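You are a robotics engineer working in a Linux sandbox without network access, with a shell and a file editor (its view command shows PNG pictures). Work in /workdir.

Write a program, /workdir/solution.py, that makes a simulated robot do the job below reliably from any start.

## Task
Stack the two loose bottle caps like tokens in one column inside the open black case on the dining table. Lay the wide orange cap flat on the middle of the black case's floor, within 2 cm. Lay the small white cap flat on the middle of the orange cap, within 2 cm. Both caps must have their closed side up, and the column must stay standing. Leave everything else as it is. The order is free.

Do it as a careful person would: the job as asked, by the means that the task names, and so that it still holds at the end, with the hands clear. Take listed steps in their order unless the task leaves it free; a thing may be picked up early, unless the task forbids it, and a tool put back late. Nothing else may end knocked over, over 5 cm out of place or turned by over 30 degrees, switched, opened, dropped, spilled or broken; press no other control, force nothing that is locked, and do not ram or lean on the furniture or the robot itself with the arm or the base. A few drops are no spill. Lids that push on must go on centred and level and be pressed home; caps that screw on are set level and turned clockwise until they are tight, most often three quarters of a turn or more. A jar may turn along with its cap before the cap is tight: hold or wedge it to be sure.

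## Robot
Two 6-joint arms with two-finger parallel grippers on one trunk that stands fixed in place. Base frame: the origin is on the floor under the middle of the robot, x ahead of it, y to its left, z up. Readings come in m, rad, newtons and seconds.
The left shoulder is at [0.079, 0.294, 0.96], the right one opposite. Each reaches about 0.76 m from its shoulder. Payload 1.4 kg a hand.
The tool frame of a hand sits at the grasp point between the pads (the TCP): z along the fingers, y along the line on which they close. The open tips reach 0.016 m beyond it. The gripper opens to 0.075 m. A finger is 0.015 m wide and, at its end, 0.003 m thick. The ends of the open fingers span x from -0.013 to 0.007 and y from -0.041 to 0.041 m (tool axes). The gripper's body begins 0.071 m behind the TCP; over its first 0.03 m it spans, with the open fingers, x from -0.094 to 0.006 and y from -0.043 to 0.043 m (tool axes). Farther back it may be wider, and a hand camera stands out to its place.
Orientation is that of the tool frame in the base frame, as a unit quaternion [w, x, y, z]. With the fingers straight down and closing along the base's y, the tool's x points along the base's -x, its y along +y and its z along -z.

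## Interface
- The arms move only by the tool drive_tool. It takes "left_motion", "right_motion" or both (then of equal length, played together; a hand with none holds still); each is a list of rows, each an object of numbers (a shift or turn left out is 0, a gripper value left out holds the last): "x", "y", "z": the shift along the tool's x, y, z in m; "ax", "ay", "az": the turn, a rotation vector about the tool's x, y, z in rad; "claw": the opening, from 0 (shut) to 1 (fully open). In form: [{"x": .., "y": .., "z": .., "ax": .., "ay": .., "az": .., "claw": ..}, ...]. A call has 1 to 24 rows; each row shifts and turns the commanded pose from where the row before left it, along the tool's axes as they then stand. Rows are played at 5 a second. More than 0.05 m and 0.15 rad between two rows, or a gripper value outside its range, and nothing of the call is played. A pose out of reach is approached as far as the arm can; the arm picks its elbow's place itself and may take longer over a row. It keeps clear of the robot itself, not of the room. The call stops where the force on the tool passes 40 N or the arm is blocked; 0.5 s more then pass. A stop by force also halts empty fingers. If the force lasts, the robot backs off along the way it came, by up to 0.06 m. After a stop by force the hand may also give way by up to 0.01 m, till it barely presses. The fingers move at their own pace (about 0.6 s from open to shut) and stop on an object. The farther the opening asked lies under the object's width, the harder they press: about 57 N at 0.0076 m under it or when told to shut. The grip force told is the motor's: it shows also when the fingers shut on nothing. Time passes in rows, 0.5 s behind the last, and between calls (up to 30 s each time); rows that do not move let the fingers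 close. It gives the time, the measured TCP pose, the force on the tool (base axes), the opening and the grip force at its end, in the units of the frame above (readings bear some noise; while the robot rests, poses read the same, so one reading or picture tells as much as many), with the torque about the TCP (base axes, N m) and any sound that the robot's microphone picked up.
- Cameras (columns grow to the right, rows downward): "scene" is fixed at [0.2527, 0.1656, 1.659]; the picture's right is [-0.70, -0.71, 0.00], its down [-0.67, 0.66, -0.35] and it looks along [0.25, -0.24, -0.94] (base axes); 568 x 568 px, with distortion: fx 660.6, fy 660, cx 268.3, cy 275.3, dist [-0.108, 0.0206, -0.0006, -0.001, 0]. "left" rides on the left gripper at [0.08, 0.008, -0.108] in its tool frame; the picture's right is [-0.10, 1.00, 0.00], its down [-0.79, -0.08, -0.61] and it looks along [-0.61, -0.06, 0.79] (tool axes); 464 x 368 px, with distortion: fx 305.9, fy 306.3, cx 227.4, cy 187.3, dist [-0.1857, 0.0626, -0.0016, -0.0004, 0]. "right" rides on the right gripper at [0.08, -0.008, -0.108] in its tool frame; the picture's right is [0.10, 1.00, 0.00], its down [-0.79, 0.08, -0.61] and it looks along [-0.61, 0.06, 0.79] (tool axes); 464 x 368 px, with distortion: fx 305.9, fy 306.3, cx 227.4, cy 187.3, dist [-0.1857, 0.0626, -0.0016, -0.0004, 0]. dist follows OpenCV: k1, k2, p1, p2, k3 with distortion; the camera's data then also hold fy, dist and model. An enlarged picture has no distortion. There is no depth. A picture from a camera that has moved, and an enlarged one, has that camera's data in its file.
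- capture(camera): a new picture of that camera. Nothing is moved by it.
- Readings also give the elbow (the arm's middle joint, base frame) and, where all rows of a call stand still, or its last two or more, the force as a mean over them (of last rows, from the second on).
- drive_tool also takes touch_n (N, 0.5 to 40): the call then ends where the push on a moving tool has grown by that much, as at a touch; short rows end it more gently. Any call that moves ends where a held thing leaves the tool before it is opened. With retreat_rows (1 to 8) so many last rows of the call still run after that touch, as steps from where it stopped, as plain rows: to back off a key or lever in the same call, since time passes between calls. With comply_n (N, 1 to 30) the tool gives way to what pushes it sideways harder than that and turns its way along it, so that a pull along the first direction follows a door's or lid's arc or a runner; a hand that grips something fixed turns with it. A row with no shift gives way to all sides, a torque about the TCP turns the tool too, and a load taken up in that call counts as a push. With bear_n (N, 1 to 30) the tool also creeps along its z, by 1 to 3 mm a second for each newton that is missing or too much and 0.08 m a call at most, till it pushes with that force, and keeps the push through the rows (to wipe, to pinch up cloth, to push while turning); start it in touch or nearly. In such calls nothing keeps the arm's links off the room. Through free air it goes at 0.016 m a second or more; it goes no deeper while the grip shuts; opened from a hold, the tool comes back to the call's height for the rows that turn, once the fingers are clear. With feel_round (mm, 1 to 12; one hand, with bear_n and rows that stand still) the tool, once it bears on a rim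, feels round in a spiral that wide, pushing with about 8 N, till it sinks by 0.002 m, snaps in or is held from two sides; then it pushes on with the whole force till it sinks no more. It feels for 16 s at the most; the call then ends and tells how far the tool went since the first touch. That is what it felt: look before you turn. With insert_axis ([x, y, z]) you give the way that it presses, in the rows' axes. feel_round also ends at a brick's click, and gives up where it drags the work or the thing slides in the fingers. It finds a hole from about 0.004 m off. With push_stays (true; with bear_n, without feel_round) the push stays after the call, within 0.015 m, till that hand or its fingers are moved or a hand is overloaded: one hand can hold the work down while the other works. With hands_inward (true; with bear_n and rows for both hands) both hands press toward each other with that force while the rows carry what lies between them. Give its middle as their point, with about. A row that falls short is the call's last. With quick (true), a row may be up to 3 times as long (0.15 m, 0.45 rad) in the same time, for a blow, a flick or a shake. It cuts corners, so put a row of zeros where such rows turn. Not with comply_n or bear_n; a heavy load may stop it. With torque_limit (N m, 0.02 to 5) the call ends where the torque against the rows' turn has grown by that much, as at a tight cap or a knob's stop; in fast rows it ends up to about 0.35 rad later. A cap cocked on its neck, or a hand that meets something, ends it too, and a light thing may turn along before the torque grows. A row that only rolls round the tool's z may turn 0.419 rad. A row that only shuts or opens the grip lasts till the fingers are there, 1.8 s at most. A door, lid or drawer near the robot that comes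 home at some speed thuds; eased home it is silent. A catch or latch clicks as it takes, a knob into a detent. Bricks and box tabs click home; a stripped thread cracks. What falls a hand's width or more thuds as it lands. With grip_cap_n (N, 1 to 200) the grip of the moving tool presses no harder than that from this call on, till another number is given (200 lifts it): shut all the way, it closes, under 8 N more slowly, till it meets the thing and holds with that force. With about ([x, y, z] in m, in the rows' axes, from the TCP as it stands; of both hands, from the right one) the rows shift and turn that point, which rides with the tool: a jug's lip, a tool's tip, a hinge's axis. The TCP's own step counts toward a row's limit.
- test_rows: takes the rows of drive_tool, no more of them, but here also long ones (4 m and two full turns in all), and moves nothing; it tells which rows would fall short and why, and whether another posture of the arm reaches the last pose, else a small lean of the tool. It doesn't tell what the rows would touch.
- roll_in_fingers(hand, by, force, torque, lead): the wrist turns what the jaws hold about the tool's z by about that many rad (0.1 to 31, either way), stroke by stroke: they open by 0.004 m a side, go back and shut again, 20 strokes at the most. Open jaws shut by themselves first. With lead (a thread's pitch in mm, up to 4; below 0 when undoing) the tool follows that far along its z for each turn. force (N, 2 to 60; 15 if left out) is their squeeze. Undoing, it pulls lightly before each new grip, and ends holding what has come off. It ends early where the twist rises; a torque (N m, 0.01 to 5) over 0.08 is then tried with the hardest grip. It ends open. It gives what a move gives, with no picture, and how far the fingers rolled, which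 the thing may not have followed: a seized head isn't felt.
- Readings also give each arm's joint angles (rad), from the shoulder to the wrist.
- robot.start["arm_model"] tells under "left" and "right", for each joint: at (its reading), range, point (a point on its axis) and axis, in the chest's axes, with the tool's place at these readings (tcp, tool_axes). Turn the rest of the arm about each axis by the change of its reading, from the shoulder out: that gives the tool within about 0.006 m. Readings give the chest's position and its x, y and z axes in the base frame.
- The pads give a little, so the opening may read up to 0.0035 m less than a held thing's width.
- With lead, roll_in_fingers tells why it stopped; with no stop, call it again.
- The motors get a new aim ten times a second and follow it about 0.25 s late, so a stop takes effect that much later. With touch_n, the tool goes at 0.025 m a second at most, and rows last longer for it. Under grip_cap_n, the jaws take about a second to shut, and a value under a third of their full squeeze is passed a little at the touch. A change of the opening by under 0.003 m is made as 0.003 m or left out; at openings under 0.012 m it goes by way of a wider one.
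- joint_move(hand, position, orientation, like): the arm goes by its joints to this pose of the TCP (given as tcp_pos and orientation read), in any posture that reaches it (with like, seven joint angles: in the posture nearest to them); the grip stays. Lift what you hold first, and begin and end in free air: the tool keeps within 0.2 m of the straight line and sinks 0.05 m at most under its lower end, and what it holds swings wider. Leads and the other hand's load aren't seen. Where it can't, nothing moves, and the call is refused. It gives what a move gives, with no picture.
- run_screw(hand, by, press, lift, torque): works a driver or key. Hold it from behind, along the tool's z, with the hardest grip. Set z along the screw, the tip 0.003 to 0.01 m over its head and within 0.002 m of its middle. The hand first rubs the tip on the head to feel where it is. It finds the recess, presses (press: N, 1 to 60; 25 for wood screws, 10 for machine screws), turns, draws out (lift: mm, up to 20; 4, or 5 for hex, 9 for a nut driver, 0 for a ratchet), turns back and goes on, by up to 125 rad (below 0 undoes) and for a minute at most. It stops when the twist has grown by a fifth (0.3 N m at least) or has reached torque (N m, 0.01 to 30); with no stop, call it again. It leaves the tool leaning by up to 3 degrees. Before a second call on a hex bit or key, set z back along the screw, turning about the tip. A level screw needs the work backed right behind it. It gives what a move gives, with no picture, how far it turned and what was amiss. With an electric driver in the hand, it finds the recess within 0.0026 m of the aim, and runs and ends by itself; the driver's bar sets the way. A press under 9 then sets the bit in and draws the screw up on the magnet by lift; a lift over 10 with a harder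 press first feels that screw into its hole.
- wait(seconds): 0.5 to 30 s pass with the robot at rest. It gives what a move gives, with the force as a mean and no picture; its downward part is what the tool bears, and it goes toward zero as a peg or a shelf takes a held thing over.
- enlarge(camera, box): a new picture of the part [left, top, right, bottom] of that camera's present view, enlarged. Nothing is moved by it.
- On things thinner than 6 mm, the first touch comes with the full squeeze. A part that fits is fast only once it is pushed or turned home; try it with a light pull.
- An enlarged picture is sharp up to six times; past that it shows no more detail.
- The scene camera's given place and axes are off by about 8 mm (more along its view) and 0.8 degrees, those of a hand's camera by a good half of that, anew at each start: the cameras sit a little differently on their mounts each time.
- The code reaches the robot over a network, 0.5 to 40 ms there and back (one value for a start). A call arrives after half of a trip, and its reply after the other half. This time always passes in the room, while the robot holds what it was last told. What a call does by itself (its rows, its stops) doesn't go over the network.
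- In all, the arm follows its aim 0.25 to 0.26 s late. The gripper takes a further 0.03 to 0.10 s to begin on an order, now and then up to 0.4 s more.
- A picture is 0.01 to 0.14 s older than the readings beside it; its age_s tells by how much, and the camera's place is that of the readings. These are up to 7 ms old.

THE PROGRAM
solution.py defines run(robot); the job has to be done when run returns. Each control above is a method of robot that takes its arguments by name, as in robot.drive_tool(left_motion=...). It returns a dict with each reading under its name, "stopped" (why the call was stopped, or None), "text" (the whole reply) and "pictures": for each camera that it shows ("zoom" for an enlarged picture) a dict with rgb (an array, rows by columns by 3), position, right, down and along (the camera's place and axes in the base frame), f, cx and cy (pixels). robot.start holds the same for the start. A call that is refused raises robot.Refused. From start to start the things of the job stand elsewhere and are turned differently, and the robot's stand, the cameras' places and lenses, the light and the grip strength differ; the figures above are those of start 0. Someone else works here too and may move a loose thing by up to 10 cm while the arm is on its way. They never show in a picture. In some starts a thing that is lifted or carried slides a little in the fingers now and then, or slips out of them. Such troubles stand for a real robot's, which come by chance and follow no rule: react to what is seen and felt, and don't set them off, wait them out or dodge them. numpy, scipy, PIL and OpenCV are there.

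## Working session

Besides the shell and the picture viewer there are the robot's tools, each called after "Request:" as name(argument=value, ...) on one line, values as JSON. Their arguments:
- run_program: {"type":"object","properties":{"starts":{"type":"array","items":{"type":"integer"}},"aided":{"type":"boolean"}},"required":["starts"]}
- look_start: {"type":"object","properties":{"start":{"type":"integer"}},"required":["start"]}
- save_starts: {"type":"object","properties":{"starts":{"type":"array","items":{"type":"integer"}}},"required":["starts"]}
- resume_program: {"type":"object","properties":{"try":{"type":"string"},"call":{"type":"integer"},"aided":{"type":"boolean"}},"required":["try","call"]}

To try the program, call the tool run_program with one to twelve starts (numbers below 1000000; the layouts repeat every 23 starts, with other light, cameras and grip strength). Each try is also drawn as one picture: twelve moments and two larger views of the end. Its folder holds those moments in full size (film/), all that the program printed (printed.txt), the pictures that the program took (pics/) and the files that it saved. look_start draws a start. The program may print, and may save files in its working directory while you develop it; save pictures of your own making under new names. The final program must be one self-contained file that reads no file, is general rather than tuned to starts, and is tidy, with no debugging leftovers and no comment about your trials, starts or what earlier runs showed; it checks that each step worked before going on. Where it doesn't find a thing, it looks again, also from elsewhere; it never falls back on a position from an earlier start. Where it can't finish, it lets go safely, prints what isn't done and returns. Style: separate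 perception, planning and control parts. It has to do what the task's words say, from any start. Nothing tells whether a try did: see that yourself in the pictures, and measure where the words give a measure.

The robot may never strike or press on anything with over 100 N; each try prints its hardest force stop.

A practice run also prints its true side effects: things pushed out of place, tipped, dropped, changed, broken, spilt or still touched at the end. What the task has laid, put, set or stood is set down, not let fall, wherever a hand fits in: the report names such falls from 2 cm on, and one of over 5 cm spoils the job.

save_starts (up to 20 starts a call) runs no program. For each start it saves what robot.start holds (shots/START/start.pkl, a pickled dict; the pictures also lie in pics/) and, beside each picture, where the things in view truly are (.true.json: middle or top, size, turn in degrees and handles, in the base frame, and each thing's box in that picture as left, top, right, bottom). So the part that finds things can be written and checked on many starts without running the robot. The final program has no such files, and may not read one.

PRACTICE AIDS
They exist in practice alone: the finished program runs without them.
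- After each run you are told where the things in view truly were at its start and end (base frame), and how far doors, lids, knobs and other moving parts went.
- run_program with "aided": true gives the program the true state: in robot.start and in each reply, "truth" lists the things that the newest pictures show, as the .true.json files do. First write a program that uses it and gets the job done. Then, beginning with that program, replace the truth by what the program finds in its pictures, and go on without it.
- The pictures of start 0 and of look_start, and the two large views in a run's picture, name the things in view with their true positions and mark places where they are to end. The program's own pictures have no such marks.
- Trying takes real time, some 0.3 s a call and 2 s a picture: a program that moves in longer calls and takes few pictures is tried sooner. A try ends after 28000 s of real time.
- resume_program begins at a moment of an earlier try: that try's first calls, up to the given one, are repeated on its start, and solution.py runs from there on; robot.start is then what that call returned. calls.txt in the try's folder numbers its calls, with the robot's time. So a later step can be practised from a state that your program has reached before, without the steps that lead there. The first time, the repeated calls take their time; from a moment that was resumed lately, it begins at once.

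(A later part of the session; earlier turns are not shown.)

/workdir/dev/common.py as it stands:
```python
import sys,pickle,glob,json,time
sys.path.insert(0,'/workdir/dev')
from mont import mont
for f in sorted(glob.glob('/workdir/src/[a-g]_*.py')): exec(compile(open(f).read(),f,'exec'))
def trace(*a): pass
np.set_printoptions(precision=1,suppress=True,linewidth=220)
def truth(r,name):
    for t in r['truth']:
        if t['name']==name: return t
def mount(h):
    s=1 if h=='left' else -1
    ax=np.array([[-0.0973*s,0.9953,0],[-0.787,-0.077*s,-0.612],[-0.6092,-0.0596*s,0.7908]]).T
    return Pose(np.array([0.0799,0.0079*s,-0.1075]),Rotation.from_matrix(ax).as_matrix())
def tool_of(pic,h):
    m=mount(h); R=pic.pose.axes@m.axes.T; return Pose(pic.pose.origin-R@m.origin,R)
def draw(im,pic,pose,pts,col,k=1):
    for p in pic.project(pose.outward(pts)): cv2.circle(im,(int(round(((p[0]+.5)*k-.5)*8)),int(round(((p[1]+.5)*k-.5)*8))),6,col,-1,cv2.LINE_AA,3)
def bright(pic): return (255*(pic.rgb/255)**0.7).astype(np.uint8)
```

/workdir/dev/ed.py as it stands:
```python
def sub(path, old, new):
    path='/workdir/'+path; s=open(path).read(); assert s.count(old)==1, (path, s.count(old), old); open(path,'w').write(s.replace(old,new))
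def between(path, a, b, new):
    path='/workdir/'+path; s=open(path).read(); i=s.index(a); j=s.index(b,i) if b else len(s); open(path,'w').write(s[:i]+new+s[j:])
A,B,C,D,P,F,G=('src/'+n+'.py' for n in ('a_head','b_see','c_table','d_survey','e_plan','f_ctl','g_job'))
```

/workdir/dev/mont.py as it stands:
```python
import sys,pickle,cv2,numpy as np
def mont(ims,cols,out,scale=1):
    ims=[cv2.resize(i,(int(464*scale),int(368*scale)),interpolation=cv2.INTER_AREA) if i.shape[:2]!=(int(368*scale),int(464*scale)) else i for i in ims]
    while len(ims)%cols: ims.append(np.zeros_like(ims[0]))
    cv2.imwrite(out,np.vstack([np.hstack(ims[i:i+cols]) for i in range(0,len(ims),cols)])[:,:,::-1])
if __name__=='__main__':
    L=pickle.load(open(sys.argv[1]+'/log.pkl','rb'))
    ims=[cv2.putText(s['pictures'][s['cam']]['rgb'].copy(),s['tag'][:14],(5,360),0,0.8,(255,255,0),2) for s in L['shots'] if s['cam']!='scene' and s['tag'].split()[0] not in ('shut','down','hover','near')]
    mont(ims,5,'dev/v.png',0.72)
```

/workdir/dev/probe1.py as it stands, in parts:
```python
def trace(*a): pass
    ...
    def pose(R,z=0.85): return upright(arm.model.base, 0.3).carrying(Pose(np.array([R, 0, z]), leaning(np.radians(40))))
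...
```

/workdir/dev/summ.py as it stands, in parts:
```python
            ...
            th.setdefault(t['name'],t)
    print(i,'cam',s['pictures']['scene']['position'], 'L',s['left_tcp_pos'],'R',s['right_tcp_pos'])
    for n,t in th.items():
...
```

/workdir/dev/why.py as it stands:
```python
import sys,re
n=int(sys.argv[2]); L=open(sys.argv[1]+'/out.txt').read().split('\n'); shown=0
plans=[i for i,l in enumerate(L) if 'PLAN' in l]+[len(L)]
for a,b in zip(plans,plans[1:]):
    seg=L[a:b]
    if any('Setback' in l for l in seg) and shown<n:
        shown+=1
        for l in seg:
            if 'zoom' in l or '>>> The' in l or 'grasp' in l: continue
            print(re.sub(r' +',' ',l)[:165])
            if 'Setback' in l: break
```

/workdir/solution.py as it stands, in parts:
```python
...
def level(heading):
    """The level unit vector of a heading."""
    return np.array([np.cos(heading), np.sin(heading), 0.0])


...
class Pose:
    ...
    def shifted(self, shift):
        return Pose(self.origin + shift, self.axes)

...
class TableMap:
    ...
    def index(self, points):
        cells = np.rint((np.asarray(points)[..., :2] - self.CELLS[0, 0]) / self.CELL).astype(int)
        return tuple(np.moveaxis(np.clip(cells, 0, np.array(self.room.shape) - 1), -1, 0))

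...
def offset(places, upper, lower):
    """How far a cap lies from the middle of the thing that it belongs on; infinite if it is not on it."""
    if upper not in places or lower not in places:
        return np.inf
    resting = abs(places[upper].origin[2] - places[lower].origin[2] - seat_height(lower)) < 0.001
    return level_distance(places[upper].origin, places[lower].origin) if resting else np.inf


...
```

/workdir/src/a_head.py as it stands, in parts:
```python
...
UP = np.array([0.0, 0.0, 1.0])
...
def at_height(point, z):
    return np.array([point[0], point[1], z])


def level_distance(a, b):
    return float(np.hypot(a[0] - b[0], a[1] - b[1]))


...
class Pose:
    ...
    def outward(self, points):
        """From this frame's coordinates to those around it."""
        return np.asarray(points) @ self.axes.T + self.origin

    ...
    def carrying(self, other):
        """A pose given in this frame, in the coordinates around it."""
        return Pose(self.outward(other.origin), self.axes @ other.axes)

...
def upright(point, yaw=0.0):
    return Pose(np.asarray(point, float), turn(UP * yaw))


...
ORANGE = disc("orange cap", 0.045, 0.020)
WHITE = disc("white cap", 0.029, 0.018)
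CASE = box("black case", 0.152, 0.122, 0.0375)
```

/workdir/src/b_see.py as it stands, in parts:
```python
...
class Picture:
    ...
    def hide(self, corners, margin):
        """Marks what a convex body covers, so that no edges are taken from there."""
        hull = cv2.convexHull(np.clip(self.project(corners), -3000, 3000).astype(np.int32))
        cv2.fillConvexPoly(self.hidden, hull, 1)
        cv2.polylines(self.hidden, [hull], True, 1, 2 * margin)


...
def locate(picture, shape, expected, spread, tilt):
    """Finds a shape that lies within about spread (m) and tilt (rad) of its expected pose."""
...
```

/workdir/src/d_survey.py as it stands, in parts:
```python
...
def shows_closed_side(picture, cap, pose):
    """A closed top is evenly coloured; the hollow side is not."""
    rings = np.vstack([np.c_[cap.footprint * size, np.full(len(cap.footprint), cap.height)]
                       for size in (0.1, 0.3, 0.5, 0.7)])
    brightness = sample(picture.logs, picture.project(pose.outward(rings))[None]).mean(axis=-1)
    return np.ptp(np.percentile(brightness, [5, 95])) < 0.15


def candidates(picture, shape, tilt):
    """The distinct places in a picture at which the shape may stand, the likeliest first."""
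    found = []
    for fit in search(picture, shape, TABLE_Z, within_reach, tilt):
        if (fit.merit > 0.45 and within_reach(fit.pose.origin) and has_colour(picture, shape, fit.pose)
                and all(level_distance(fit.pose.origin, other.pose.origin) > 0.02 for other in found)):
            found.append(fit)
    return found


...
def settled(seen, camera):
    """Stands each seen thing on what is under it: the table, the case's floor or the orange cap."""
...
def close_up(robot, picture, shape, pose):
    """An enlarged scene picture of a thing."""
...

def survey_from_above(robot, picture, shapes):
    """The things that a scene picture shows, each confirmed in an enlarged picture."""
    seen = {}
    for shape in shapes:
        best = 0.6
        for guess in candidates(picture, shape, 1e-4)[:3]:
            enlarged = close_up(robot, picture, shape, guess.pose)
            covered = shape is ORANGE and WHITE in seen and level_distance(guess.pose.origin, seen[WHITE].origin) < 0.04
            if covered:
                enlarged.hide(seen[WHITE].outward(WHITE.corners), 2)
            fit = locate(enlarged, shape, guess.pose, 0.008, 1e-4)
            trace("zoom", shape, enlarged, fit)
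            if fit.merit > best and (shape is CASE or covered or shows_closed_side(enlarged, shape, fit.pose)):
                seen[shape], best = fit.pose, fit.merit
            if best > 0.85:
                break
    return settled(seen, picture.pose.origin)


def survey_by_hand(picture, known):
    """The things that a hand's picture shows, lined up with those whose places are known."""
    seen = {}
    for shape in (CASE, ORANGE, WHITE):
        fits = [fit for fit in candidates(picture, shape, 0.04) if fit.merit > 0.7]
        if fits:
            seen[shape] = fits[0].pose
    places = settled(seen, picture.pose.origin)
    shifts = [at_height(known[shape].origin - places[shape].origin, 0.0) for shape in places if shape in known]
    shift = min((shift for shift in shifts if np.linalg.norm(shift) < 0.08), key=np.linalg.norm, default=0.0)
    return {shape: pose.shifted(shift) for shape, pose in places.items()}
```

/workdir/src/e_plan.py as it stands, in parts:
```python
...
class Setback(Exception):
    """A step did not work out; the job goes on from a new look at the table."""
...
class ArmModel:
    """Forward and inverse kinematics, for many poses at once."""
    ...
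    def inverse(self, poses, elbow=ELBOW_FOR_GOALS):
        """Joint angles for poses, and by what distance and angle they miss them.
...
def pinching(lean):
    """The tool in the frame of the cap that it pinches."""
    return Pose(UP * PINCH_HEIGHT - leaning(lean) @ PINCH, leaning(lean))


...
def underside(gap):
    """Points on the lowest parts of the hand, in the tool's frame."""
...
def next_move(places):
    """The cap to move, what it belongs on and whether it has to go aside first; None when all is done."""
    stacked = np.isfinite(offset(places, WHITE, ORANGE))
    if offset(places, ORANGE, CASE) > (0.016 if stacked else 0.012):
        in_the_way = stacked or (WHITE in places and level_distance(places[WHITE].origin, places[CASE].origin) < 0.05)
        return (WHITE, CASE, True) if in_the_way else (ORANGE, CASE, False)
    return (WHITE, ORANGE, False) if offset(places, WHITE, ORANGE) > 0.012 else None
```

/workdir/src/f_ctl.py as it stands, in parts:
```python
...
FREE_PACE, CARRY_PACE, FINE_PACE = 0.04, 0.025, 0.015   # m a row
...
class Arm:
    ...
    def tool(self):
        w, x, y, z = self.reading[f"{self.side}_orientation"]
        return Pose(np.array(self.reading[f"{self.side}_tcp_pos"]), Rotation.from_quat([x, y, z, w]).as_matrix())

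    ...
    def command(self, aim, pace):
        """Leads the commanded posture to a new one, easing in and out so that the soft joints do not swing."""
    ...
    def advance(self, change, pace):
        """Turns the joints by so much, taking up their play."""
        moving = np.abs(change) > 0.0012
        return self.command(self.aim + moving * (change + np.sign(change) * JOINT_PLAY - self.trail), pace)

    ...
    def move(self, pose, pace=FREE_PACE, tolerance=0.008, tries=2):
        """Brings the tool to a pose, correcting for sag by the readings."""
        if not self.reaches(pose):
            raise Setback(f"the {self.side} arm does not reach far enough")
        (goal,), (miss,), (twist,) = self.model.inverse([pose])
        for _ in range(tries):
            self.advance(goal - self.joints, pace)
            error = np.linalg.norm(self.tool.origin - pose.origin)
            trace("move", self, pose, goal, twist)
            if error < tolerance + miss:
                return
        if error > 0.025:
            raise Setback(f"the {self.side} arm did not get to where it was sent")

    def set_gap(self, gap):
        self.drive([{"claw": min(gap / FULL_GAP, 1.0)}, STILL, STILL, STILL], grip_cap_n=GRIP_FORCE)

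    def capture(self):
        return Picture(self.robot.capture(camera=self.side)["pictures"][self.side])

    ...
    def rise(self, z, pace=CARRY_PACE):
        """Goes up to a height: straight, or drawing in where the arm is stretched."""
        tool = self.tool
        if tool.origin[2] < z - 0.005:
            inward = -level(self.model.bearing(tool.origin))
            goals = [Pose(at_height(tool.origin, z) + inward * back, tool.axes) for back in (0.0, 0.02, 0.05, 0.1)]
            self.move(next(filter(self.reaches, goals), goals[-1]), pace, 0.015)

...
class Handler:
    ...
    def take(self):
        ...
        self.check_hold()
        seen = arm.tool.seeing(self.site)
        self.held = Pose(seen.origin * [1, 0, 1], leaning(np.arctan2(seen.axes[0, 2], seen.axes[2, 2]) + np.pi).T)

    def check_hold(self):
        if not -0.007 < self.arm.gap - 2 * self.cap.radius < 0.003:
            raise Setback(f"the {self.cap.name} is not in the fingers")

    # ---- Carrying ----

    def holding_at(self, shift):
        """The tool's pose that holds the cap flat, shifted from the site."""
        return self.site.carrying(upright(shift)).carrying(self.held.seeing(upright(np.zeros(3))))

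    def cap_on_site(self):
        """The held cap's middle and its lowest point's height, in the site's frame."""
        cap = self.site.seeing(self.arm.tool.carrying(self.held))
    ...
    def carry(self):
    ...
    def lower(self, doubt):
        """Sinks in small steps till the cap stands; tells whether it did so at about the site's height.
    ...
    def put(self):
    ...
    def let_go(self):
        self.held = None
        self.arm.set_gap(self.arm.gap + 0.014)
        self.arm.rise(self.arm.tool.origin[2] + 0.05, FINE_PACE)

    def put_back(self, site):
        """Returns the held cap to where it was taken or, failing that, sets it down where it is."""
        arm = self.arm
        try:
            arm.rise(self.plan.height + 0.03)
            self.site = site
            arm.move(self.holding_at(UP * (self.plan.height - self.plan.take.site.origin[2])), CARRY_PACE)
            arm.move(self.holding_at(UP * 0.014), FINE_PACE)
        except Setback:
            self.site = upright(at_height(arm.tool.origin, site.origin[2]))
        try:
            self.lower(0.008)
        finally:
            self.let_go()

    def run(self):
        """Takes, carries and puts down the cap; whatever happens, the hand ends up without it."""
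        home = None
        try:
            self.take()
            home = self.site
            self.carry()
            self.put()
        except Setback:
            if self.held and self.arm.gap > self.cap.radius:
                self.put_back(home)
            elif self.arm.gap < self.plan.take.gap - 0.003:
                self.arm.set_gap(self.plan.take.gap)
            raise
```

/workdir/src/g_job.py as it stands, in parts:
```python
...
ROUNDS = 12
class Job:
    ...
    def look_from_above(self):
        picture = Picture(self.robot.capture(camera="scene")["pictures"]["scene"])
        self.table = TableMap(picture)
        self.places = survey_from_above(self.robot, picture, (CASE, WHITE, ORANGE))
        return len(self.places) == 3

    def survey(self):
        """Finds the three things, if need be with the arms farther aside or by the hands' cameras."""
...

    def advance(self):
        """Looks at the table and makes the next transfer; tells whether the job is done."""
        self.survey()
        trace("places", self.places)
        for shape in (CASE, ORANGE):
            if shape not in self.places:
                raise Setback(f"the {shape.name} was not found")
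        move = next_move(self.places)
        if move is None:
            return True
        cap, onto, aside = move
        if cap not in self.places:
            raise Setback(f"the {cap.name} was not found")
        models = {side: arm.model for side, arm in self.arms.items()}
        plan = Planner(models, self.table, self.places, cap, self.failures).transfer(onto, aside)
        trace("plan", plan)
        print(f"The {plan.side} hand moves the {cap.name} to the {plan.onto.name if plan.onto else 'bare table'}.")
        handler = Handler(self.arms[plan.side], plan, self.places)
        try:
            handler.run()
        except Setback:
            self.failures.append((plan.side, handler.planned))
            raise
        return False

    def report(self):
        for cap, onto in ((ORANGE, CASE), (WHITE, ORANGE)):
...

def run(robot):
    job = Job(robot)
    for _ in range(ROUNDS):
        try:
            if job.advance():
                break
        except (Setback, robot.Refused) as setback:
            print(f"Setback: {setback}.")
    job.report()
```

```bash
cd /workdir && python - <<'E'
exec(open('dev/ed.py').read())
sub(D,'''def candidates(picture, shape, tilt):''','''def under_white(shape, pose, seen):
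    return shape is ORANGE and WHITE in seen and level_distance(pose.origin, seen[WHITE].origin) < 0.04


def right_way_up(picture, shape, pose, seen):
    return shape is CASE or under_white(shape, pose, seen) or shows_closed_side(picture, shape, pose)


def candidates(picture, shape, tilt):''')
between(D,'def survey_from_above','    return settled(seen, picture.pose.origin)','''def survey_from_above(robot, picture):
    """The things that a scene picture shows, each confirmed in an enlarged picture."""
    seen = {}
    for shape in (CASE, WHITE, ORANGE):
        best = 0.6
        for guess in candidates(picture, shape, 1e-4)[:3]:
            enlarged = close_up(robot, picture, shape, guess.pose)
            if under_white(shape, guess.pose, seen):
                enlarged.hide(seen[WHITE].outward(WHITE.corners), 2)
            fit = locate(enlarged, shape, guess.pose, 0.008, 1e-4)
            trace("zoom", shape, enlarged, fit)
            if fit.merit > best and right_way_up(enlarged, shape, fit.pose, seen):
                seen[shape], best = fit.pose, fit.merit
            if best > 0.85:
                break
''')
sub(D,'''    for shape in (CASE, ORANGE, WHITE):
        fits = [fit for fit in candidates(picture, shape, 0.04) if fit.merit > 0.7]
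''','''    for shape in (CASE, WHITE, ORANGE):
        fits = [fit for fit in candidates(picture, shape, 0.04)
                if fit.merit > 0.7 and right_way_up(picture, shape, fit.pose, seen)]
''')
sub(F,'''        (goal,), (miss,), (twist,) = self.model.inverse([pose])
        for _ in range(tries):''','''        (goal,), (miss,), _ = self.model.inverse([pose])
        for _ in range(tries):''')
sub(F,'trace("move", self, pose, goal, twist)','trace("move", self, pose, goal, self.model.inverse([pose])[2][0])')
sub(F,'        return self.command(self.aim + moving','        self.command(self.aim + moving')
between(F,'    def check_hold(self):','    # ---- Carrying','''    def holds(self):
        return -0.007 < self.arm.gap - 2 * self.cap.radius < 0.003

    def check_hold(self):
        if not self.holds():
            raise Setback(f"the {self.cap.name} is not in the fingers")

''')
between(F,'    def put_back(self, site):',None,'''    def put_back(self, site):
        """Returns the held cap to where it was taken or, failing that, sets it down where it is."""
        arm = self.arm
        try:
            arm.rise(self.plan.height + 0.03)
            self.site = site
            arm.move(self.holding_at(UP * (self.plan.height - self.plan.take.site.origin[2])), CARRY_PACE)
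            arm.move(self.holding_at(UP * 0.014), FINE_PACE)
        except Setback:
            self.site = upright(at_height(arm.tool.origin, site.origin[2]))
        try:
            if arm.gap > self.cap.radius:
                self.lower(0.008)
        finally:
            self.let_go()

    def run(self):
        """Takes, carries and puts down the cap; whatever happens, the hand ends up without it."""
        arm, source = self.arm, None
        try:
            self.take()
            source = self.site
            self.carry()
            self.put()
        except Setback:
            arm.pause()
            if self.held and arm.gap > self.cap.radius:
                self.put_back(source)
            elif arm.gap < self.plan.take.gap - 0.003:
                arm.set_gap(self.plan.take.gap)
            raise
''')
sub(F,'''    def holds(self):
        return -0.007 < self.arm.gap - 2 * self.cap.radius < 0.003

    def check_hold(self):
        if not self.holds():
''','''    def check_hold(self):
        if not -0.007 < self.arm.gap - 2 * self.cap.radius < 0.003:
''')
sub(F,'''    def capture(self):''','''    def pause(self):
        """Lets the arm and the fingers come to rest."""
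        self.reading = self.robot.wait(seconds=0.6)

    def capture(self):''')
sub(G,'survey_from_above(self.robot, picture, (CASE, WHITE, ORANGE))','survey_from_above(self.robot, picture)')
between(G,'    def advance(self):','        models = ','''    def advance(self, cap, onto, aside):
        """Makes the next transfer on a cap's way."""
        for shape in (CASE, ORANGE, cap):
            if shape not in self.places:
                raise Setback(f"the {shape.name} was not found the right way up")
''')
sub(G,'''            raise
        return False
''','''            raise
''')
between(G,'def run(robot):',None,'''def run(robot):
    job = Job(robot)
    for rounds_left in reversed(range(ROUNDS)):
        try:
            job.survey()
            trace("places", job.places)
            move = next_move(job.places)
            if move is None or not rounds_left:
                break
            job.advance(*move)
        except (Setback, robot.Refused) as setback:
            print(f"Setback: {setback}.")
    job.report()
''')
E
sed -n '/^def offset/,$p' src/e_plan.py; cat src/g_job.py
```

```text
def offset(places, upper, lower):
    """How far a cap lies from the middle of the thing that it belongs on; infinite if it is not on it."""
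    if upper not in places or lower not in places:
        return np.inf
    resting = abs(places[upper].origin[2] - places[lower].origin[2] - seat_height(lower)) < 0.001
    return level_distance(places[upper].origin, places[lower].origin) if resting else np.inf


def next_move(places):
    """The cap to move, what it belongs on and whether it has to go aside first; None when all is done."""
    stacked = np.isfinite(offset(places, WHITE, ORANGE))
    if offset(places, ORANGE, CASE) > (0.016 if stacked else 0.012):
        in_the_way = stacked or (WHITE in places and level_distance(places[WHITE].origin, places[CASE].origin) < 0.05)
        return (WHITE, CASE, True) if in_the_way else (ORANGE, CASE, False)
    return (WHITE, ORANGE, False) if offset(places, WHITE, ORANGE) > 0.012 else None


# =============================================================================
# The job
# =============================================================================

ROUNDS = 12


class Job:
    def __init__(self, robot):
        self.robot = robot
        self.arms = {side: Arm(robot, side) for side in ("left", "right")}
        self.table, self.places, self.failures = None, {}, []

    def look_from_above(self):
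        picture = Picture(self.robot.capture(camera="scene")["pictures"]["scene"])
        self.table = TableMap(picture)
        self.places = survey_from_above(self.robot, picture)
        return len(self.places) == 3

    def survey(self):
        """Finds the three things, if need be with the arms farther aside or by the hands' cameras."""
        for bearing in (0.7, 1.1):
            for arm in self.arms.values():
                arm.swing(bearing)
            if self.look_from_above():
                return
        for arm in self.arms.values():
            for bearing in (0.0, -0.5, -0.9):
                if len(self.places) < 3:
                    arm.swing(bearing, radius=0.32, z=0.96, lean=np.radians(15))
                    self.places = {**survey_by_hand(arm.look(), self.places), **self.places}
            arm.park()

    def advance(self, cap, onto, aside):
        """Makes the next transfer on a cap's way."""
        for shape in (CASE, ORANGE, cap):
            if shape not in self.places:
                raise Setback(f"the {shape.name} was not found the right way up")
        models = {side: arm.model for side, arm in self.arms.items()}
        plan = Planner(models, self.table, self.places, cap, self.failures).transfer(onto, aside)
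        trace("plan", plan)
        print(f"The {plan.side} hand moves the {cap.name} to the {plan.onto.name if plan.onto else 'bare table'}.")
        handler = Handler(self.arms[plan.side], plan, self.places)
        try:
            handler.run()
        except Setback:
            self.failures.append((plan.side, handler.planned))
            raise

    def report(self):
        for cap, onto in ((ORANGE, CASE), (WHITE, ORANGE)):
            distance = offset(self.places, cap, onto)
            if distance < 0.02:
                print(f"The {cap.name} lies {1000 * distance:.0f} mm from the middle of the {onto.name}.")
            else:
                print(f"Not done: the {cap.name} is not on the middle of the {onto.name}.")


def run(robot):
    job = Job(robot)
    for rounds_left in reversed(range(ROUNDS)):
        try:
            job.survey()
            trace("places", job.places)
            move = next_move(job.places)
            if move is None or not rounds_left:
                break
            job.advance(*move)
        except (Setback, robot.Refused) as setback:
            print(f"Setback: {setback}.")
    job.report()
```

```bash
cd /workdir && python - <<'E'
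exec(open('dev/ed.py').read())
sub(G,'''        for shape in (CASE, ORANGE, cap):
            if shape not in self.places:
                raise Setback(f"the {shape.name} was not found the right way up")
''','')
between(P,'def next_move(places):',None,'''def require(places, *shapes):
    for shape in shapes:
        if shape not in places:
            raise Setback(f"the {shape.name} was not found the right way up")


def next_move(places):
    """The cap to move, what it belongs on and whether it has to go aside first; None when all is done."""
    require(places, CASE, ORANGE)
    stacked = np.isfinite(offset(places, WHITE, ORANGE))
    if offset(places, ORANGE, CASE) > (0.016 if stacked else 0.012):
        in_the_way = stacked or (WHITE in places and level_distance(places[WHITE].origin, places[CASE].origin) < 0.05)
        return (WHITE, CASE, True) if in_the_way else (ORANGE, CASE, False)
    require(places, WHITE)
    return (WHITE, ORANGE, False) if offset(places, WHITE, ORANGE) > 0.012 else None
''')
E
cat > dev/inject.py <<'E'


# ---- development only: stale places, as after a thing was moved ----
_survey = Job.survey
def _stale(self):
    _survey(self)
    if not hasattr(self, 'rng'):
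        self.rng = np.random.default_rng(int(abs(self.robot.start['left_tcp_pos'][0] * 1e4 + self.robot.start['right_tcp_pos'][1] * 1e6))); self.used = set()
    move = next_move(self.places)
    if move is None or move[0] in self.used: return
    cap = move[0]; self.used.add(cap)
    shapes = [cap] if self.rng.random() < 0.55 else [CASE] + ([ORANGE] if cap is WHITE else [])
    for _ in range(200):
        d = level(self.rng.uniform(0, 7)) * self.rng.uniform(0.025, 0.10)
        p = self.places[shapes[0]].origin + d
        others = [s for s in self.places if s not in shapes]
        if all(level_distance(p, self.places[s].origin) > s.radius + shapes[0].radius for s in others) and (shapes[0] is CASE and np.hypot(p[0], abs(p[1]) - .294) < .7 or self.table.room[self.table.index(p)] > 0.012): break
    else: return
    for s in shapes: self.places[s] = self.places[s].shifted(d)
    print('The stale:', shapes[0].name, (d * 1000).round())
Job.survey = _stale
E
cat > dev/build.sh <<'E'
#!/bin/bash
cd /workdir
if [ "$1" = final ]; then cat src/[a-g]_*.py | grep -v '^ *trace(' > solution.py; else cat src/[a-g]_*.py dev/harness.py $1 > solution.py; fi
python -c "import ast;ast.parse(open('/workdir/solution.py').read())" && wc -l solution.py
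E
dev/build.sh dev/inject.py
```

```text
1402 solution.py
```

Request:
run_program(starts=[5014,5015,5016,5017,5018,5019,5020,5021,5022,5023,5013])

```text
start 5014: the program ran to its end; ended at 113 s after 72 calls; force stops 0; side effects: none; picture: runs/017_start5014/film.png
truly, at the start (base frame, m): detergent bottle cap middle [0.439, 0.043, 0.77], turned -45.0 degrees; black case top [0.639, -0.076, 0.764], turned -163.0 degrees; lotion bottle cap middle [0.51, 0.114, 0.769], turned -45.0 degrees; aa battery middle [0.39, 0.135, 0.767], turned -45.0 degrees; storage case middle [0.639, -0.076, 0.779], turned -163.0 degrees; plastic carrier bag middle [0.524, 0.387, 0.806]
truly, at the end (base frame, m): detergent bottle cap middle [0.647, -0.074, 0.774], turned -41.0 degrees; black case top [0.639, -0.076, 0.764], turned -163.0 degrees; lotion bottle cap middle [0.642, -0.074, 0.793], turned -69.0 degrees; plastic carrier bag middle [0.524, 0.387, 0.806]; aa battery middle [0.39, 0.135, 0.767], turned -45.0 degrees
The stale: orange cap [17. 46.  0.]
The right hand moves the orange cap to the black case.
The stale: white cap [-44. -45.   0.]
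The right hand moves the white cap to the orange cap.
The orange cap lies 7 mm from the middle of the black case.
The white cap lies 5 mm from the middle of the orange cap.

start 5015: the program ran to its end; ended at 141 s after 88 calls; force stops 0; side effects: none; picture: runs/017_start5015/film.png
truly, at the start (base frame, m): detergent bottle cap middle [0.361, 0.063, 0.77], turned -45.0 degrees; black case top [0.654, -0.052, 0.764], turned -146.0 degrees; lotion bottle cap middle [0.432, 0.134, 0.769], turned -45.0 degrees; aa battery middle [0.312, 0.155, 0.767], turned -45.0 degrees; overshoe pouch middle [0.554, 0.378, 0.769], turned -105.0 degrees; plastic carrier bag middle [0.348, 0.563, 0.806]; storage case middle [0.654, -0.052, 0.779], turned -146.0 degrees
truly, at the end (base frame, m): detergent bottle cap middle [0.657, -0.054, 0.774], turned -79.0 degrees; black case top [0.654, -0.052, 0.764], turned -146.0 degrees; lotion bottle cap middle [0.65, -0.057, 0.793], turned -77.0 degrees; plastic carrier bag middle [0.348, 0.563, 0.806]; kitchen scale tare button middle [0.395, -0.742, 0.869], slid to -0.0 (shut 0.0, open 0.002); overshoe pouch middle [0.554, 0.378, 0.769], turned -105.0 degrees; kitchen scale middle [0.495, -0.764, 0.859], turned -135.0 degrees; striped dish sponge middle [0.595, 0.577, 0.779]; shower cap sachet middle [0.59, 0.601, 0.77], turned -71.0 degrees; aa battery middle [0.312, 0.155, 0.767], turned -45.0 degrees; dust mask sachet middle [0.618, 0.522, 0.763], turned -63.0 degrees; spray bottle trigger middle [0.304, -0.917, 1.075], turned to -0.0 degrees (shut 0.0, open 20.0)
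truly, parts that move: kitchen scale tare button slides from 0 (shut) to 2 (open) mm: -0 at the start, -0 to -0 on the way, -0 at the end; spray bottle trigger turns from 0 (shut) to 20 (open) degrees: -0 at the start, -0 to -0 on the way, -0 at the end
The stale: orange cap [-31. -14.   0.]
The right hand moves the orange cap to the black case.
The stale: white cap [-48.  71.   0.]
The right hand moves the white cap to the orange cap.
Setback: the white cap is not where it was.
The right hand moves the white cap to the orange cap.
The orange cap lies 3 mm from the middle of the black case.
The white cap lies 7 mm from the middle of the orange cap.

start 5016: the program ran to its end; ended at 117 s after 75 calls; force stops 0; side effects: none; picture: runs/017_start5016/film.png
truly, at the start (base frame, m): detergent bottle cap middle [0.448, 0.048, 0.77], turned -45.0 degrees; black case top [0.646, -0.092, 0.764], turned -113.0 degrees; lotion bottle cap middle [0.518, 0.118, 0.769], turned -45.0 degrees; aa battery middle [0.398, 0.139, 0.767], turned -45.0 degrees; storage case middle [0.646, -0.092, 0.779], turned -113.0 degrees; plastic carrier bag middle [0.524, 0.458, 0.806]
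truly, at the end (base frame, m): detergent bottle cap middle [0.652, -0.095, 0.774], turned -96.0 degrees; black case top [0.646, -0.092, 0.764], turned -113.0 degrees; lotion bottle cap middle [0.649, -0.099, 0.793], turned -61.0 degrees; plastic carrier bag middle [0.524, 0.458, 0.806]; aa battery middle [0.398, 0.139, 0.767], turned -45.0 degrees
The stale: orange cap [55. 27.  0.]
The right hand moves the orange cap to the black case.
The stale: white cap [-58. -51.   0.]
The right hand moves the white cap to the orange cap.
The orange cap lies 7 mm from the middle of the black case.
The white cap lies 5 mm from the middle of the orange cap.

start 5017: the program ran to its end; ended at 130 s after 83 calls; force stops 0; side effects: none; picture: runs/017_start5017/film.png
truly, at the start (base frame, m): detergent bottle cap middle [0.375, 0.049, 0.77], turned -45.0 degrees; black case top [0.573, -0.061, 0.764], turned 157.0 degrees; lotion bottle cap middle [0.445, 0.12, 0.769], turned -45.0 degrees; aa battery middle [0.325, 0.141, 0.767], turned -45.0 degrees; storage case middle [0.573, -0.061, 0.779], turned 157.0 degrees; plastic carrier bag middle [0.524, 0.387, 0.806]
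truly, at the end (base frame, m): detergent bottle cap middle [0.572, -0.064, 0.774], turned -48.0 degrees; black case top [0.573, -0.061, 0.764], turned 157.0 degrees; lotion bottle cap middle [0.569, -0.066, 0.793], turned -68.0 degrees; plastic carrier bag middle [0.524, 0.387, 0.806]; aa battery middle [0.325, 0.141, 0.767], turned -45.0 degrees
The stale: black case [-20.  41.   0.]
The right hand moves the orange cap to the black case.
The stale: white cap [-3. 84.  0.]
The right hand moves the white cap to the orange cap.
Setback: the white cap is not where it was.
The right hand moves the white cap to the orange cap.
The orange cap lies 4 mm from the middle of the black case.
The white cap lies 4 mm from the middle of the orange cap.

start 5018: the program ran to its end; ended at 171 s after 109 calls; force stops 0; side effects: none; picture: runs/017_start5018/film.png
truly, at the start (base frame, m): detergent bottle cap middle [0.291, 0.133, 0.77], turned -45.0 degrees; black case top [0.52, -0.073, 0.764], turned 132.0 degrees; lotion bottle cap middle [0.362, 0.204, 0.769], turned -45.0 degrees; aa battery middle [0.242, 0.225, 0.767], turned -45.0 degrees; storage case middle [0.52, -0.073, 0.779], turned 132.0 degrees; plastic carrier bag middle [0.524, 0.387, 0.806]
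truly, at the end (base frame, m): detergent bottle cap middle [0.522, -0.069, 0.774], turned -74.0 degrees; black case top [0.52, -0.073, 0.764], turned 132.0 degrees; lotion bottle cap middle [0.517, -0.071, 0.793], turned -92.0 degrees; plastic carrier bag middle [0.524, 0.387, 0.805]; aa battery middle [0.242, 0.225, 0.767], turned -45.0 degrees
The stale: black case [77. 46.  0.]
The left hand moves the orange cap to the black case.
Setback: the black case is not where it was.
The right hand moves the orange cap to the black case.
The stale: white cap [  1. -52.   0.]
The right hand moves the white cap to the orange cap.
The orange cap lies 3 mm from the middle of the black case.
The white cap lies 5 mm from the middle of the orange cap.

start 5019: the program ran to its end; ended at 248 s after 157 calls; force stops 0; side effects: none; picture: runs/017_start5019/film.png
truly, at the start (base frame, m): detergent bottle cap middle [0.565, 0.001, 0.77], turned -45.0 degrees; black case top [0.663, -0.138, 0.764], turned -5.0 degrees; lotion bottle cap middle [0.636, 0.071, 0.769], turned -45.0 degrees; aa battery middle [0.516, 0.092, 0.767], turned -45.0 degrees; storage case middle [0.663, -0.138, 0.779], turned -5.0 degrees
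truly, at the end (base frame, m): detergent bottle cap middle [0.663, -0.139, 0.774], turned -64.0 degrees; black case top [0.663, -0.138, 0.764], turned -5.0 degrees; lotion bottle cap middle [0.659, -0.142, 0.793], turned -79.0 degrees; plastic carrier bag middle [0.595, 0.457, 0.806]
The stale: black case [-79.  -9.   0.]
The right hand moves the orange cap to the black case.
Setback: the black case is not where it was.
The right hand moves the orange cap to the black case.
The stale: white cap [ 47. -59.   0.]
Setback: no arm can bring the white cap to the orange cap.
The left hand moves the white cap to the bare table.
The right hand moves the white cap to the orange cap.
The orange cap lies 2 mm from the middle of the black case.
The white cap lies 5 mm from the middle of the orange cap.

start 5020: the program ran to its end; ended at 227 s after 143 calls; force stops 0; side effects: none; picture: runs/017_start5020/film.png
truly, at the start (base frame, m): detergent bottle cap middle [0.439, 0.043, 0.77], turned -45.0 degrees; black case top [0.544, -0.131, 0.764], turned 67.0 degrees; lotion bottle cap middle [0.51, 0.114, 0.769], turned -45.0 degrees; aa battery middle [0.39, 0.135, 0.767], turned -45.0 degrees; storage case middle [0.544, -0.131, 0.779], turned 67.0 degrees; plastic carrier bag middle [0.524, 0.387, 0.806]; overshoe pouch middle [0.731, 0.201, 0.769], turned -105.0 degrees
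truly, at the end (base frame, m): detergent bottle cap middle [0.547, -0.13, 0.774], turned -61.0 degrees; black case top [0.544, -0.131, 0.764], turned 67.0 degrees; lotion bottle cap middle [0.547, -0.13, 0.793], turned -59.0 degrees; plastic carrier bag middle [0.524, 0.387, 0.806]; aa battery middle [0.39, 0.135, 0.767], turned -45.0 degrees
The stale: black case [56. -7.  0.]
The right hand moves the orange cap to the black case.
Setback: the black case is not where it was.
The right hand moves the orange cap to the black case.
The stale: black case [ 63. -67.   0.]
The right hand moves the white cap to the orange cap.
Setback: the black case is not where it was.
The right hand moves the white cap to the orange cap.
The orange cap lies 2 mm from the middle of the black case.
The white cap lies 0 mm from the middle of the orange cap.

start 5021: the program ran to its end; ended at 121 s after 76 calls; force stops 0; side effects: none; picture: runs/017_start5021/film.png
truly, at the start (base frame, m): detergent bottle cap middle [0.46, -0.035, 0.77], turned -45.0 degrees; black case top [0.662, -0.208, 0.764], turned -93.0 degrees; lotion bottle cap middle [0.53, 0.035, 0.769], turned -45.0 degrees; aa battery middle [0.41, 0.056, 0.767], turned -45.0 degrees; plastic carrier bag middle [0.524, 0.387, 0.806]; storage case middle [0.662, -0.208, 0.779], turned -93.0 degrees
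truly, at the end (base frame, m): detergent bottle cap middle [0.664, -0.21, 0.774], turned -61.0 degrees; black case top [0.662, -0.208, 0.764], turned -93.0 degrees; lotion bottle cap middle [0.661, -0.214, 0.793], turned -52.0 degrees; plastic carrier bag middle [0.524, 0.387, 0.806]
The stale: orange cap [-29. -85.   0.]
The right hand moves the orange cap to the black case.
The stale: white cap [46.  1.  0.]
The right hand moves the white cap to the orange cap.
The orange cap lies 3 mm from the middle of the black case.
The white cap lies 5 mm from the middle of the orange cap.

start 5022: the program ran to its end; ended at 159 s after 100 calls; force stops 0; side effects: none; picture: runs/017_start5022/film.png
truly, at the start (base frame, m): detergent bottle cap middle [0.453, -0.014, 0.77], turned -45.0 degrees; black case top [0.681, -0.077, 0.764], turned -93.0 degrees; lotion bottle cap middle [0.523, 0.057, 0.769], turned -45.0 degrees; aa battery middle [0.403, 0.078, 0.767], turned -45.0 degrees; plastic carrier bag middle [0.595, 0.387, 0.806]; storage case middle [0.681, -0.077, 0.779], turned -93.0 degrees
truly, at the end (base frame, m): detergent bottle cap middle [0.687, -0.075, 0.774], turned -77.0 degrees; black case top [0.681, -0.077, 0.764], turned -93.0 degrees; lotion bottle cap middle [0.682, -0.076, 0.793], turned -62.0 degrees; plastic carrier bag middle [0.595, 0.387, 0.806]
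The stale: black case [-47. -82.   0.]
The right hand moves the orange cap to the black case.
Setback: the black case is not where it was.
The right hand moves the orange cap to the black case.
The stale: white cap [-30. -43.   0.]
The right hand moves the white cap to the orange cap.
The orange cap lies 5 mm from the middle of the black case.
The white cap lies 5 mm from the middle of the orange cap.

start 5023: the program ran to its end; ended at 160 s after 105 calls; force stops 0; side effects: none; picture: runs/017_start5023/film.png
truly, at the start (base frame, m): detergent bottle cap middle [0.487, -0.063, 0.77], turned -45.0 degrees; black case top [0.625, -0.092, 0.764], turned -139.0 degrees; lotion bottle cap middle [0.558, 0.008, 0.769], turned -45.0 degrees; aa battery middle [0.438, 0.029, 0.767], turned -45.0 degrees; plastic carrier bag middle [0.489, 0.422, 0.806]; storage case middle [0.625, -0.092, 0.779], turned -139.0 degrees; overshoe pouch middle [0.695, 0.237, 0.769], turned -105.0 degrees
truly, at the end (base frame, m): detergent bottle cap middle [0.628, -0.089, 0.774], turned -23.0 degrees; black case top [0.625, -0.09, 0.764], turned -139.0 degrees; lotion bottle cap middle [0.628, -0.091, 0.793], turned -40.0 degrees; plastic carrier bag middle [0.489, 0.422, 0.806]
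The stale: black case [47. 31.  0.]
The right hand moves the orange cap to the black case.
Setback: the black case is not where it was.
The right hand moves the orange cap to the black case.
The stale: white cap [-28. -26.   0.]
The right hand moves the white cap to the orange cap.
The orange cap lies 4 mm from the middle of the black case.
The white cap lies 2 mm from the middle of the orange cap.

start 5013: the program ran to its end; ended at 206 s after 125 calls; force stops 0; side effects: none; picture: runs/017_start5013/film.png
truly, at the start (base frame, m): detergent bottle cap middle [0.305, 0.19, 0.77], turned -45.0 degrees; black case top [0.53, -0.001, 0.764], turned 103.0 degrees; lotion bottle cap middle [0.376, 0.26, 0.769], turned -45.0 degrees; aa battery middle [0.256, 0.281, 0.767], turned -45.0 degrees; storage case middle [0.53, -0.001, 0.779], turned 103.0 degrees; plastic carrier bag middle [0.524, 0.457, 0.806]
truly, at the end (base frame, m): detergent bottle cap middle [0.53, 0.001, 0.774], turned -82.0 degrees; black case top [0.53, -0.001, 0.764], turned 103.0 degrees; lotion bottle cap middle [0.527, 0.0, 0.793], turned -76.0 degrees; aa battery middle [0.256, 0.281, 0.767], turned -45.0 degrees; plastic carrier bag middle [0.524, 0.457, 0.804]
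The stale: black case [ 10. -30.   0.]
The right hand moves the orange cap to the black case.
The stale: black case [ 67. -72.   0.]
The left hand moves the white cap to the orange cap.
Setback: the orange cap is not where it was.
The left hand moves the white cap to the orange cap.
The orange cap lies 2 mm from the middle of the black case.
The white cap lies 4 mm from the middle of the orange cap.
```

```bash
cd /workdir && python dev/why.py runs/017_start5023 1; echo; python dev/why.py runs/017_start5013 1 | tail -12; echo; grep -A28 'stale: white' runs/017_start5023/out.txt | tail -18 | cut -c1-170
```

```text
[ 8.1] PLAN orange cap black case right lean 40 take -15 (0.9, gap 0.075) put 37 (2.4) h 0.820 cost 4.4 [651.8 -61.3 764. ]
[ 15.2] move right [422.8 -50.2 885. ] err [ 2.1 3.4 -0.6] elbow 1.54 twist 0.0 gap 74.9 F [-3.5, -3.0, 0.3]
[ 21.6] fingers 0.89 [-11. 8.3 5.7]
[ 21.6] find orange cap sup 1.00 vis 1.00 d [18.2 -0.7 -0.4] [-0.1 1.4 -0. ] at [489.3 -63.9 759.6] tilt 1.4
[ 24.2] move right [474.2 -59.3 822.5] err [1.4 0.5 1.2] elbow 1.66 twist 0.0 gap 74.9 F [-0.3, 1.0, 1.9]
[ 24.2] find orange cap sup 0.99 vis 1.00 d [-0.6 -1.4 0.9] [-0.8 0.5 0. ] at [488.7 -65.3 760.6] tilt 2.1
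[ 26.6] move right [482.4 -63.1 781.3] err [ 0.4 -0.7 1. ] elbow 1.66 twist 0.0 gap 74.9 F [-2.8, -2.1, 2.4]
[ 26.6] find orange cap sup 0.97 vis 1.00 d [-0.8 1.8 -0.1] [-0.1 -0.3 0. ] at [487.9 -63.5 760.5] tilt 1.9
[ 32.3] move right [486.9 -61.2 841.8] err [-1.7 1. -2.5] elbow 1.57 twist 0.0 gap 44.1 F [1.4, 0.9, -2.0]
[ 32.3] held orange cap sup 1.00 vis 0.71 d [-0. -0.3 0.5] [ 0.2 -2. 0. ] at [487.6 -61.8 818.4] tilt 1.6
[ 36.0] move right [609.5 -92.7 841.4] err [3.1 0.1 4.4] elbow 1.11 twist 0.0 gap 44.1 F [-7.1, -1.9, -0.5]
[ 36.0] held orange cap sup 1.00 vis 0.71 d [ 0.4 0.1 -0.7] [-0.1 1.5 -0. ] at [615.5 -90.9 824.3] tilt 0.6
[ 36.0] find black case sup 0.66 vis 0.84 d [ 24. -26.7 -22.7] [-0.4 -1. 1.9] at [687.5 -65.6 737.8] tilt 1.1
[ 40.8] move right [486.8 -60.9 842. ] err [-2.5 0.2 -3.2] elbow 1.56 twist 0.0 gap 44.1 F [3.0, 2.4, -1.9]
[ 43.3] move right [485.5 -61.7 796.1] err [ 2.5 -0.4 3.9] elbow 1.63 twist 0.0 gap 44.1 F [-0.4, 2.4, 1.0]
[ 44.3] lower want 14.9 is 14.4 [ 2.2 -0.3] 
[ 45.2] lower want 11.9 is 11.5 [ 2.3 -0.1] 
[ 46.1] lower want 8.9 is 8.7 [2.9 0.3] 
[ 47.0] lower want 5.9 is 6.3 [2.6 0.4] 
[ 48.0] lower want 2.9 is 3.2 [2.5 0.1] 
[ 48.9] lower want -0.1 is 0.5 [2.5 0.3] 
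[ 49.8] lower want -3.1 is -0.2 [3.4 1.4] 
[ 50.7] lower want -6.1 is -0.7 [4. 1.8] 
[ 55.9] move right [487.8 -62.7 829.9] err [-0.9 -0.9 -7.4] elbow 1.60 twist 0.0 gap 57.7 F [-0.8, 0.0, -2.5]
>>> Setback: the black case is not where it was.

[ 114.0] move left [373.2 257.3 874.1] err [ 7. -2.7 8.1] elbow 2.53 twist 0.0 gap 28.1 F [3.5, -1.4, -0.6]
[ 115.7] move left [373.2 257.3 874.1] err [-0.8 1. -2.5] elbow 2.53 twist 0.0 gap 28.1 F [-0.4, 0.6, 1.6]
[ 118.7] move left [372.8 257.5 797.1] err [-0.5 -0.4 0.2] elbow 2.67 twist 0.0 gap 28.1 F [-0.8, 0.0, 3.1]
[ 119.7] lower want 11.1 is 11.0 [-0.1 -0.9] 
[ 120.6] lower want 8.1 is 7.3 [-0.4 -0.2] 
[ 121.6] lower want 5.1 is 4.4 [-0.8 -0.4] 
[ 122.5] lower want 2.1 is 2.2 [-1.1 0.2] 
[ 123.5] lower want -0.9 is -0.1 [ 0.2 -0.3] 
[ 124.5] lower want -3.9 is -0.2 [ 3.2 -1.6] 
[ 125.4] lower want -6.9 is -0.5 [ 6.2 -2.8] 
[ 130.7] move left [377.6 256.5 832. ] err [-3.2 -1.2 -4.9] elbow 2.63 twist 0.0 gap 42.1 F [0.9, 0.9, -2.2]
>>> Setback: the orange cap is not where it was.

[ 128.6]   move right [559.1   8.6 840.8] err [-4.5 -1.1 -9.3] elbow 0.89 twist 0.0 gap 28.1 F [1.3, -0.8, -2.4]
[ 130.3]   move right [559.1   8.6 840.8] err [3.7 0.5 4.5] elbow 0.89 twist 0.0 gap 28.1 F [-0.9, 0.0, -1.2]
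[ 130.3] held white cap sup 0.91 vis 0.61 d [0. 0. 0.] [0. 0. 0.] at [566.4  10.  825.1] tilt 0.5
[ 133.2]   move right [ 554.5 -109.5  840.7] err [-3.4  0.5 -1.7] elbow 1.45 twist 0.0 gap 28.1 F [5.2, 2.9, -0.6]
[ 133.2] held white cap sup 0.95 vis 0.61 d [0. 0. 0.] [0. 0. 0.] at [ 554.7 -107.8  818.8] tilt 0.4
[ 133.2] find black case sup 0.95 vis 0.80 d [ 22.4 -16.9  -2.4] [-1.4  0.1  0.5] at [632.8 -88.7 758.1] tilt 1.4
[ 136.5]   move right [627.9 -87.8 838.2] err [ 0.8 -2.5  5.7] elbow 0.78 twist 0.0 gap 28.1 F [-8.2, -2.3, 0.1]
[ 136.5] held white cap sup 0.98 vis 0.61 d [0. 0. 0.] [0. 0. 0.] at [632.6 -89.2 823.8] tilt 1.4
[ 136.5] find orange cap sup 0.96 vis 1.00 d [-3.  -2.8  1.1] [-0.1  0.5 -0. ] at [629.6 -90.7 763.2] tilt 1.3
[ 138.9]   move right [623.9 -91.7 815.6] err [ 0.3 -0.2 -1.3] elbow 0.87 twist 0.0 gap 28.1 F [-4.3, -0.5, 1.0]
[ 138.9] held white cap sup 1.00 vis 0.61 d [0. 0. 0.] [0. 0. 0.] at [627.8 -91.  794.1] tilt 1.6
[ 138.9] find orange cap sup 0.93 vis 0.76 d [-1.8  0.1  1.6] [0. 0. 0.] at [627.8 -90.6 764.7] tilt 1.3
[ 138.9] low [-0.2 -1. ] 9.2
[ 139.9]   lower want 6.2 is 8.6 [ 0.5 -1.4] 
[ 140.8]   lower want 3.2 is 3.7 [ 0.1 -0.6] 
[ 141.7]   lower want 0.2 is 2.0 [ 0.4 -0.9] 
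[ 142.6]   lower want -2.8 is -1.4 [ 0.2 -0.6] 
[ 143.6]   lower want -5.8 is -1.2 [ 3.  -0.8] 
```

```bash
cd /workdir && cat > /tmp/r.py <<'E'
exec(open('/workdir/dev/common.py').read())
st=pickle.load(open('/workdir/shots/0/start.pkl','rb'))
m=ArmModel(st['arm_model']['left'],np.array(st['chest position']))
np.set_printoptions(precision=3)
print(m.limits)
for elbow in (0.72,0.6,0.5,0.4,0.2):
  for lean in (40,46,50,55):
    rs=np.arange(0.55,0.78,0.003)
    poses=[upright(m.base+[r,0,0.76]).carrying(pinching(np.radians(lean))) for r in rs]
    j,miss,tw=m.inverse(poses,elbow)
    ok=(miss<0.003)&(tw<np.radians(2))
    cam=poses[0].outward(underside(0.06))
    print(elbow,lean,round(rs[ok].max(),3), 'cam low',round(cam[-12:,2].min()-.76,3))
E
python /tmp/r.py; grep -h STOP runs/*/out.txt | cut -c1-330 | tail -8
```

```text
[[-2.583  3.019]
 [-1.536  2.059]
 [ 0.035  3.054]
 [-1.536  1.536]
 [ 0.035  3.107]
 [-2.059  2.059]]
0.72 40 0.655 cam low 0.035
0.72 46 0.676 cam low 0.02
0.72 50 0.691 cam low 0.01
0.72 55 0.706 cam low -0.002
0.6 40 0.661 cam low 0.035
0.6 46 0.685 cam low 0.02
0.6 50 0.697 cam low 0.01
0.6 55 0.712 cam low -0.002
0.5 40 0.664 cam low 0.035
0.5 46 0.688 cam low 0.02
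0.5 50 0.7 cam low 0.01
0.5 55 0.718 cam low -0.002
0.4 40 0.667 cam low 0.035
0.4 46 0.691 cam low 0.02
0.4 50 0.703 cam low 0.01
0.4 55 0.721 cam low -0.002
0.2 40 0.67 cam low 0.035
0.2 46 0.694 cam low 0.02
0.2 50 0.706 cam low 0.01
0.2 55 0.721 cam low -0.002
STOP None ["left hand out of reach, approached as far as the arm can: row 1 (row 1: the arm would meet the robot's body; short by 0.037 m and 0.07 rad)"]
STOP None ["left hand out of reach, approached as far as the arm can: row 1 (row 1: the arm would meet the robot's body; short by 0.036 m and 0.052 rad)"]
STOP None ["left hand out of reach, approached as far as the arm can: row 1 (row 1: the arm would meet the robot's body; short by 0.037 m and 0.052 rad)"]
STOP None ["left hand out of reach, approached as far as the arm can: row 1 (row 1: the arm would meet the robot's body; short by 0.036 m and 0.052 rad)"]
STOP None ["left hand out of reach, approached as far as the arm can: row 1 (row 1: the arm would meet the robot's body; short by 0.037 m and 0.052 rad)"]
STOP None ["left hand out of reach, approached as far as the arm can: row 1 (row 1: the arm would meet the robot's body; short by 0.02 m and 0.035 rad)"]
STOP None ["left hand out of reach, approached as far as the arm can: row 1 (row 1: the arm would meet the robot's body; short by 0.024 m and 0.052 rad)"]
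[ 393.7] STOP None ["right hand out of reach, approached as far as the arm can: row 1 (row 1: the arm would meet the robot's body; short by 0.005 m and 0.017 rad)", "right joints allow a turn about the tool's z of: [0.0, 0.0]"]
```

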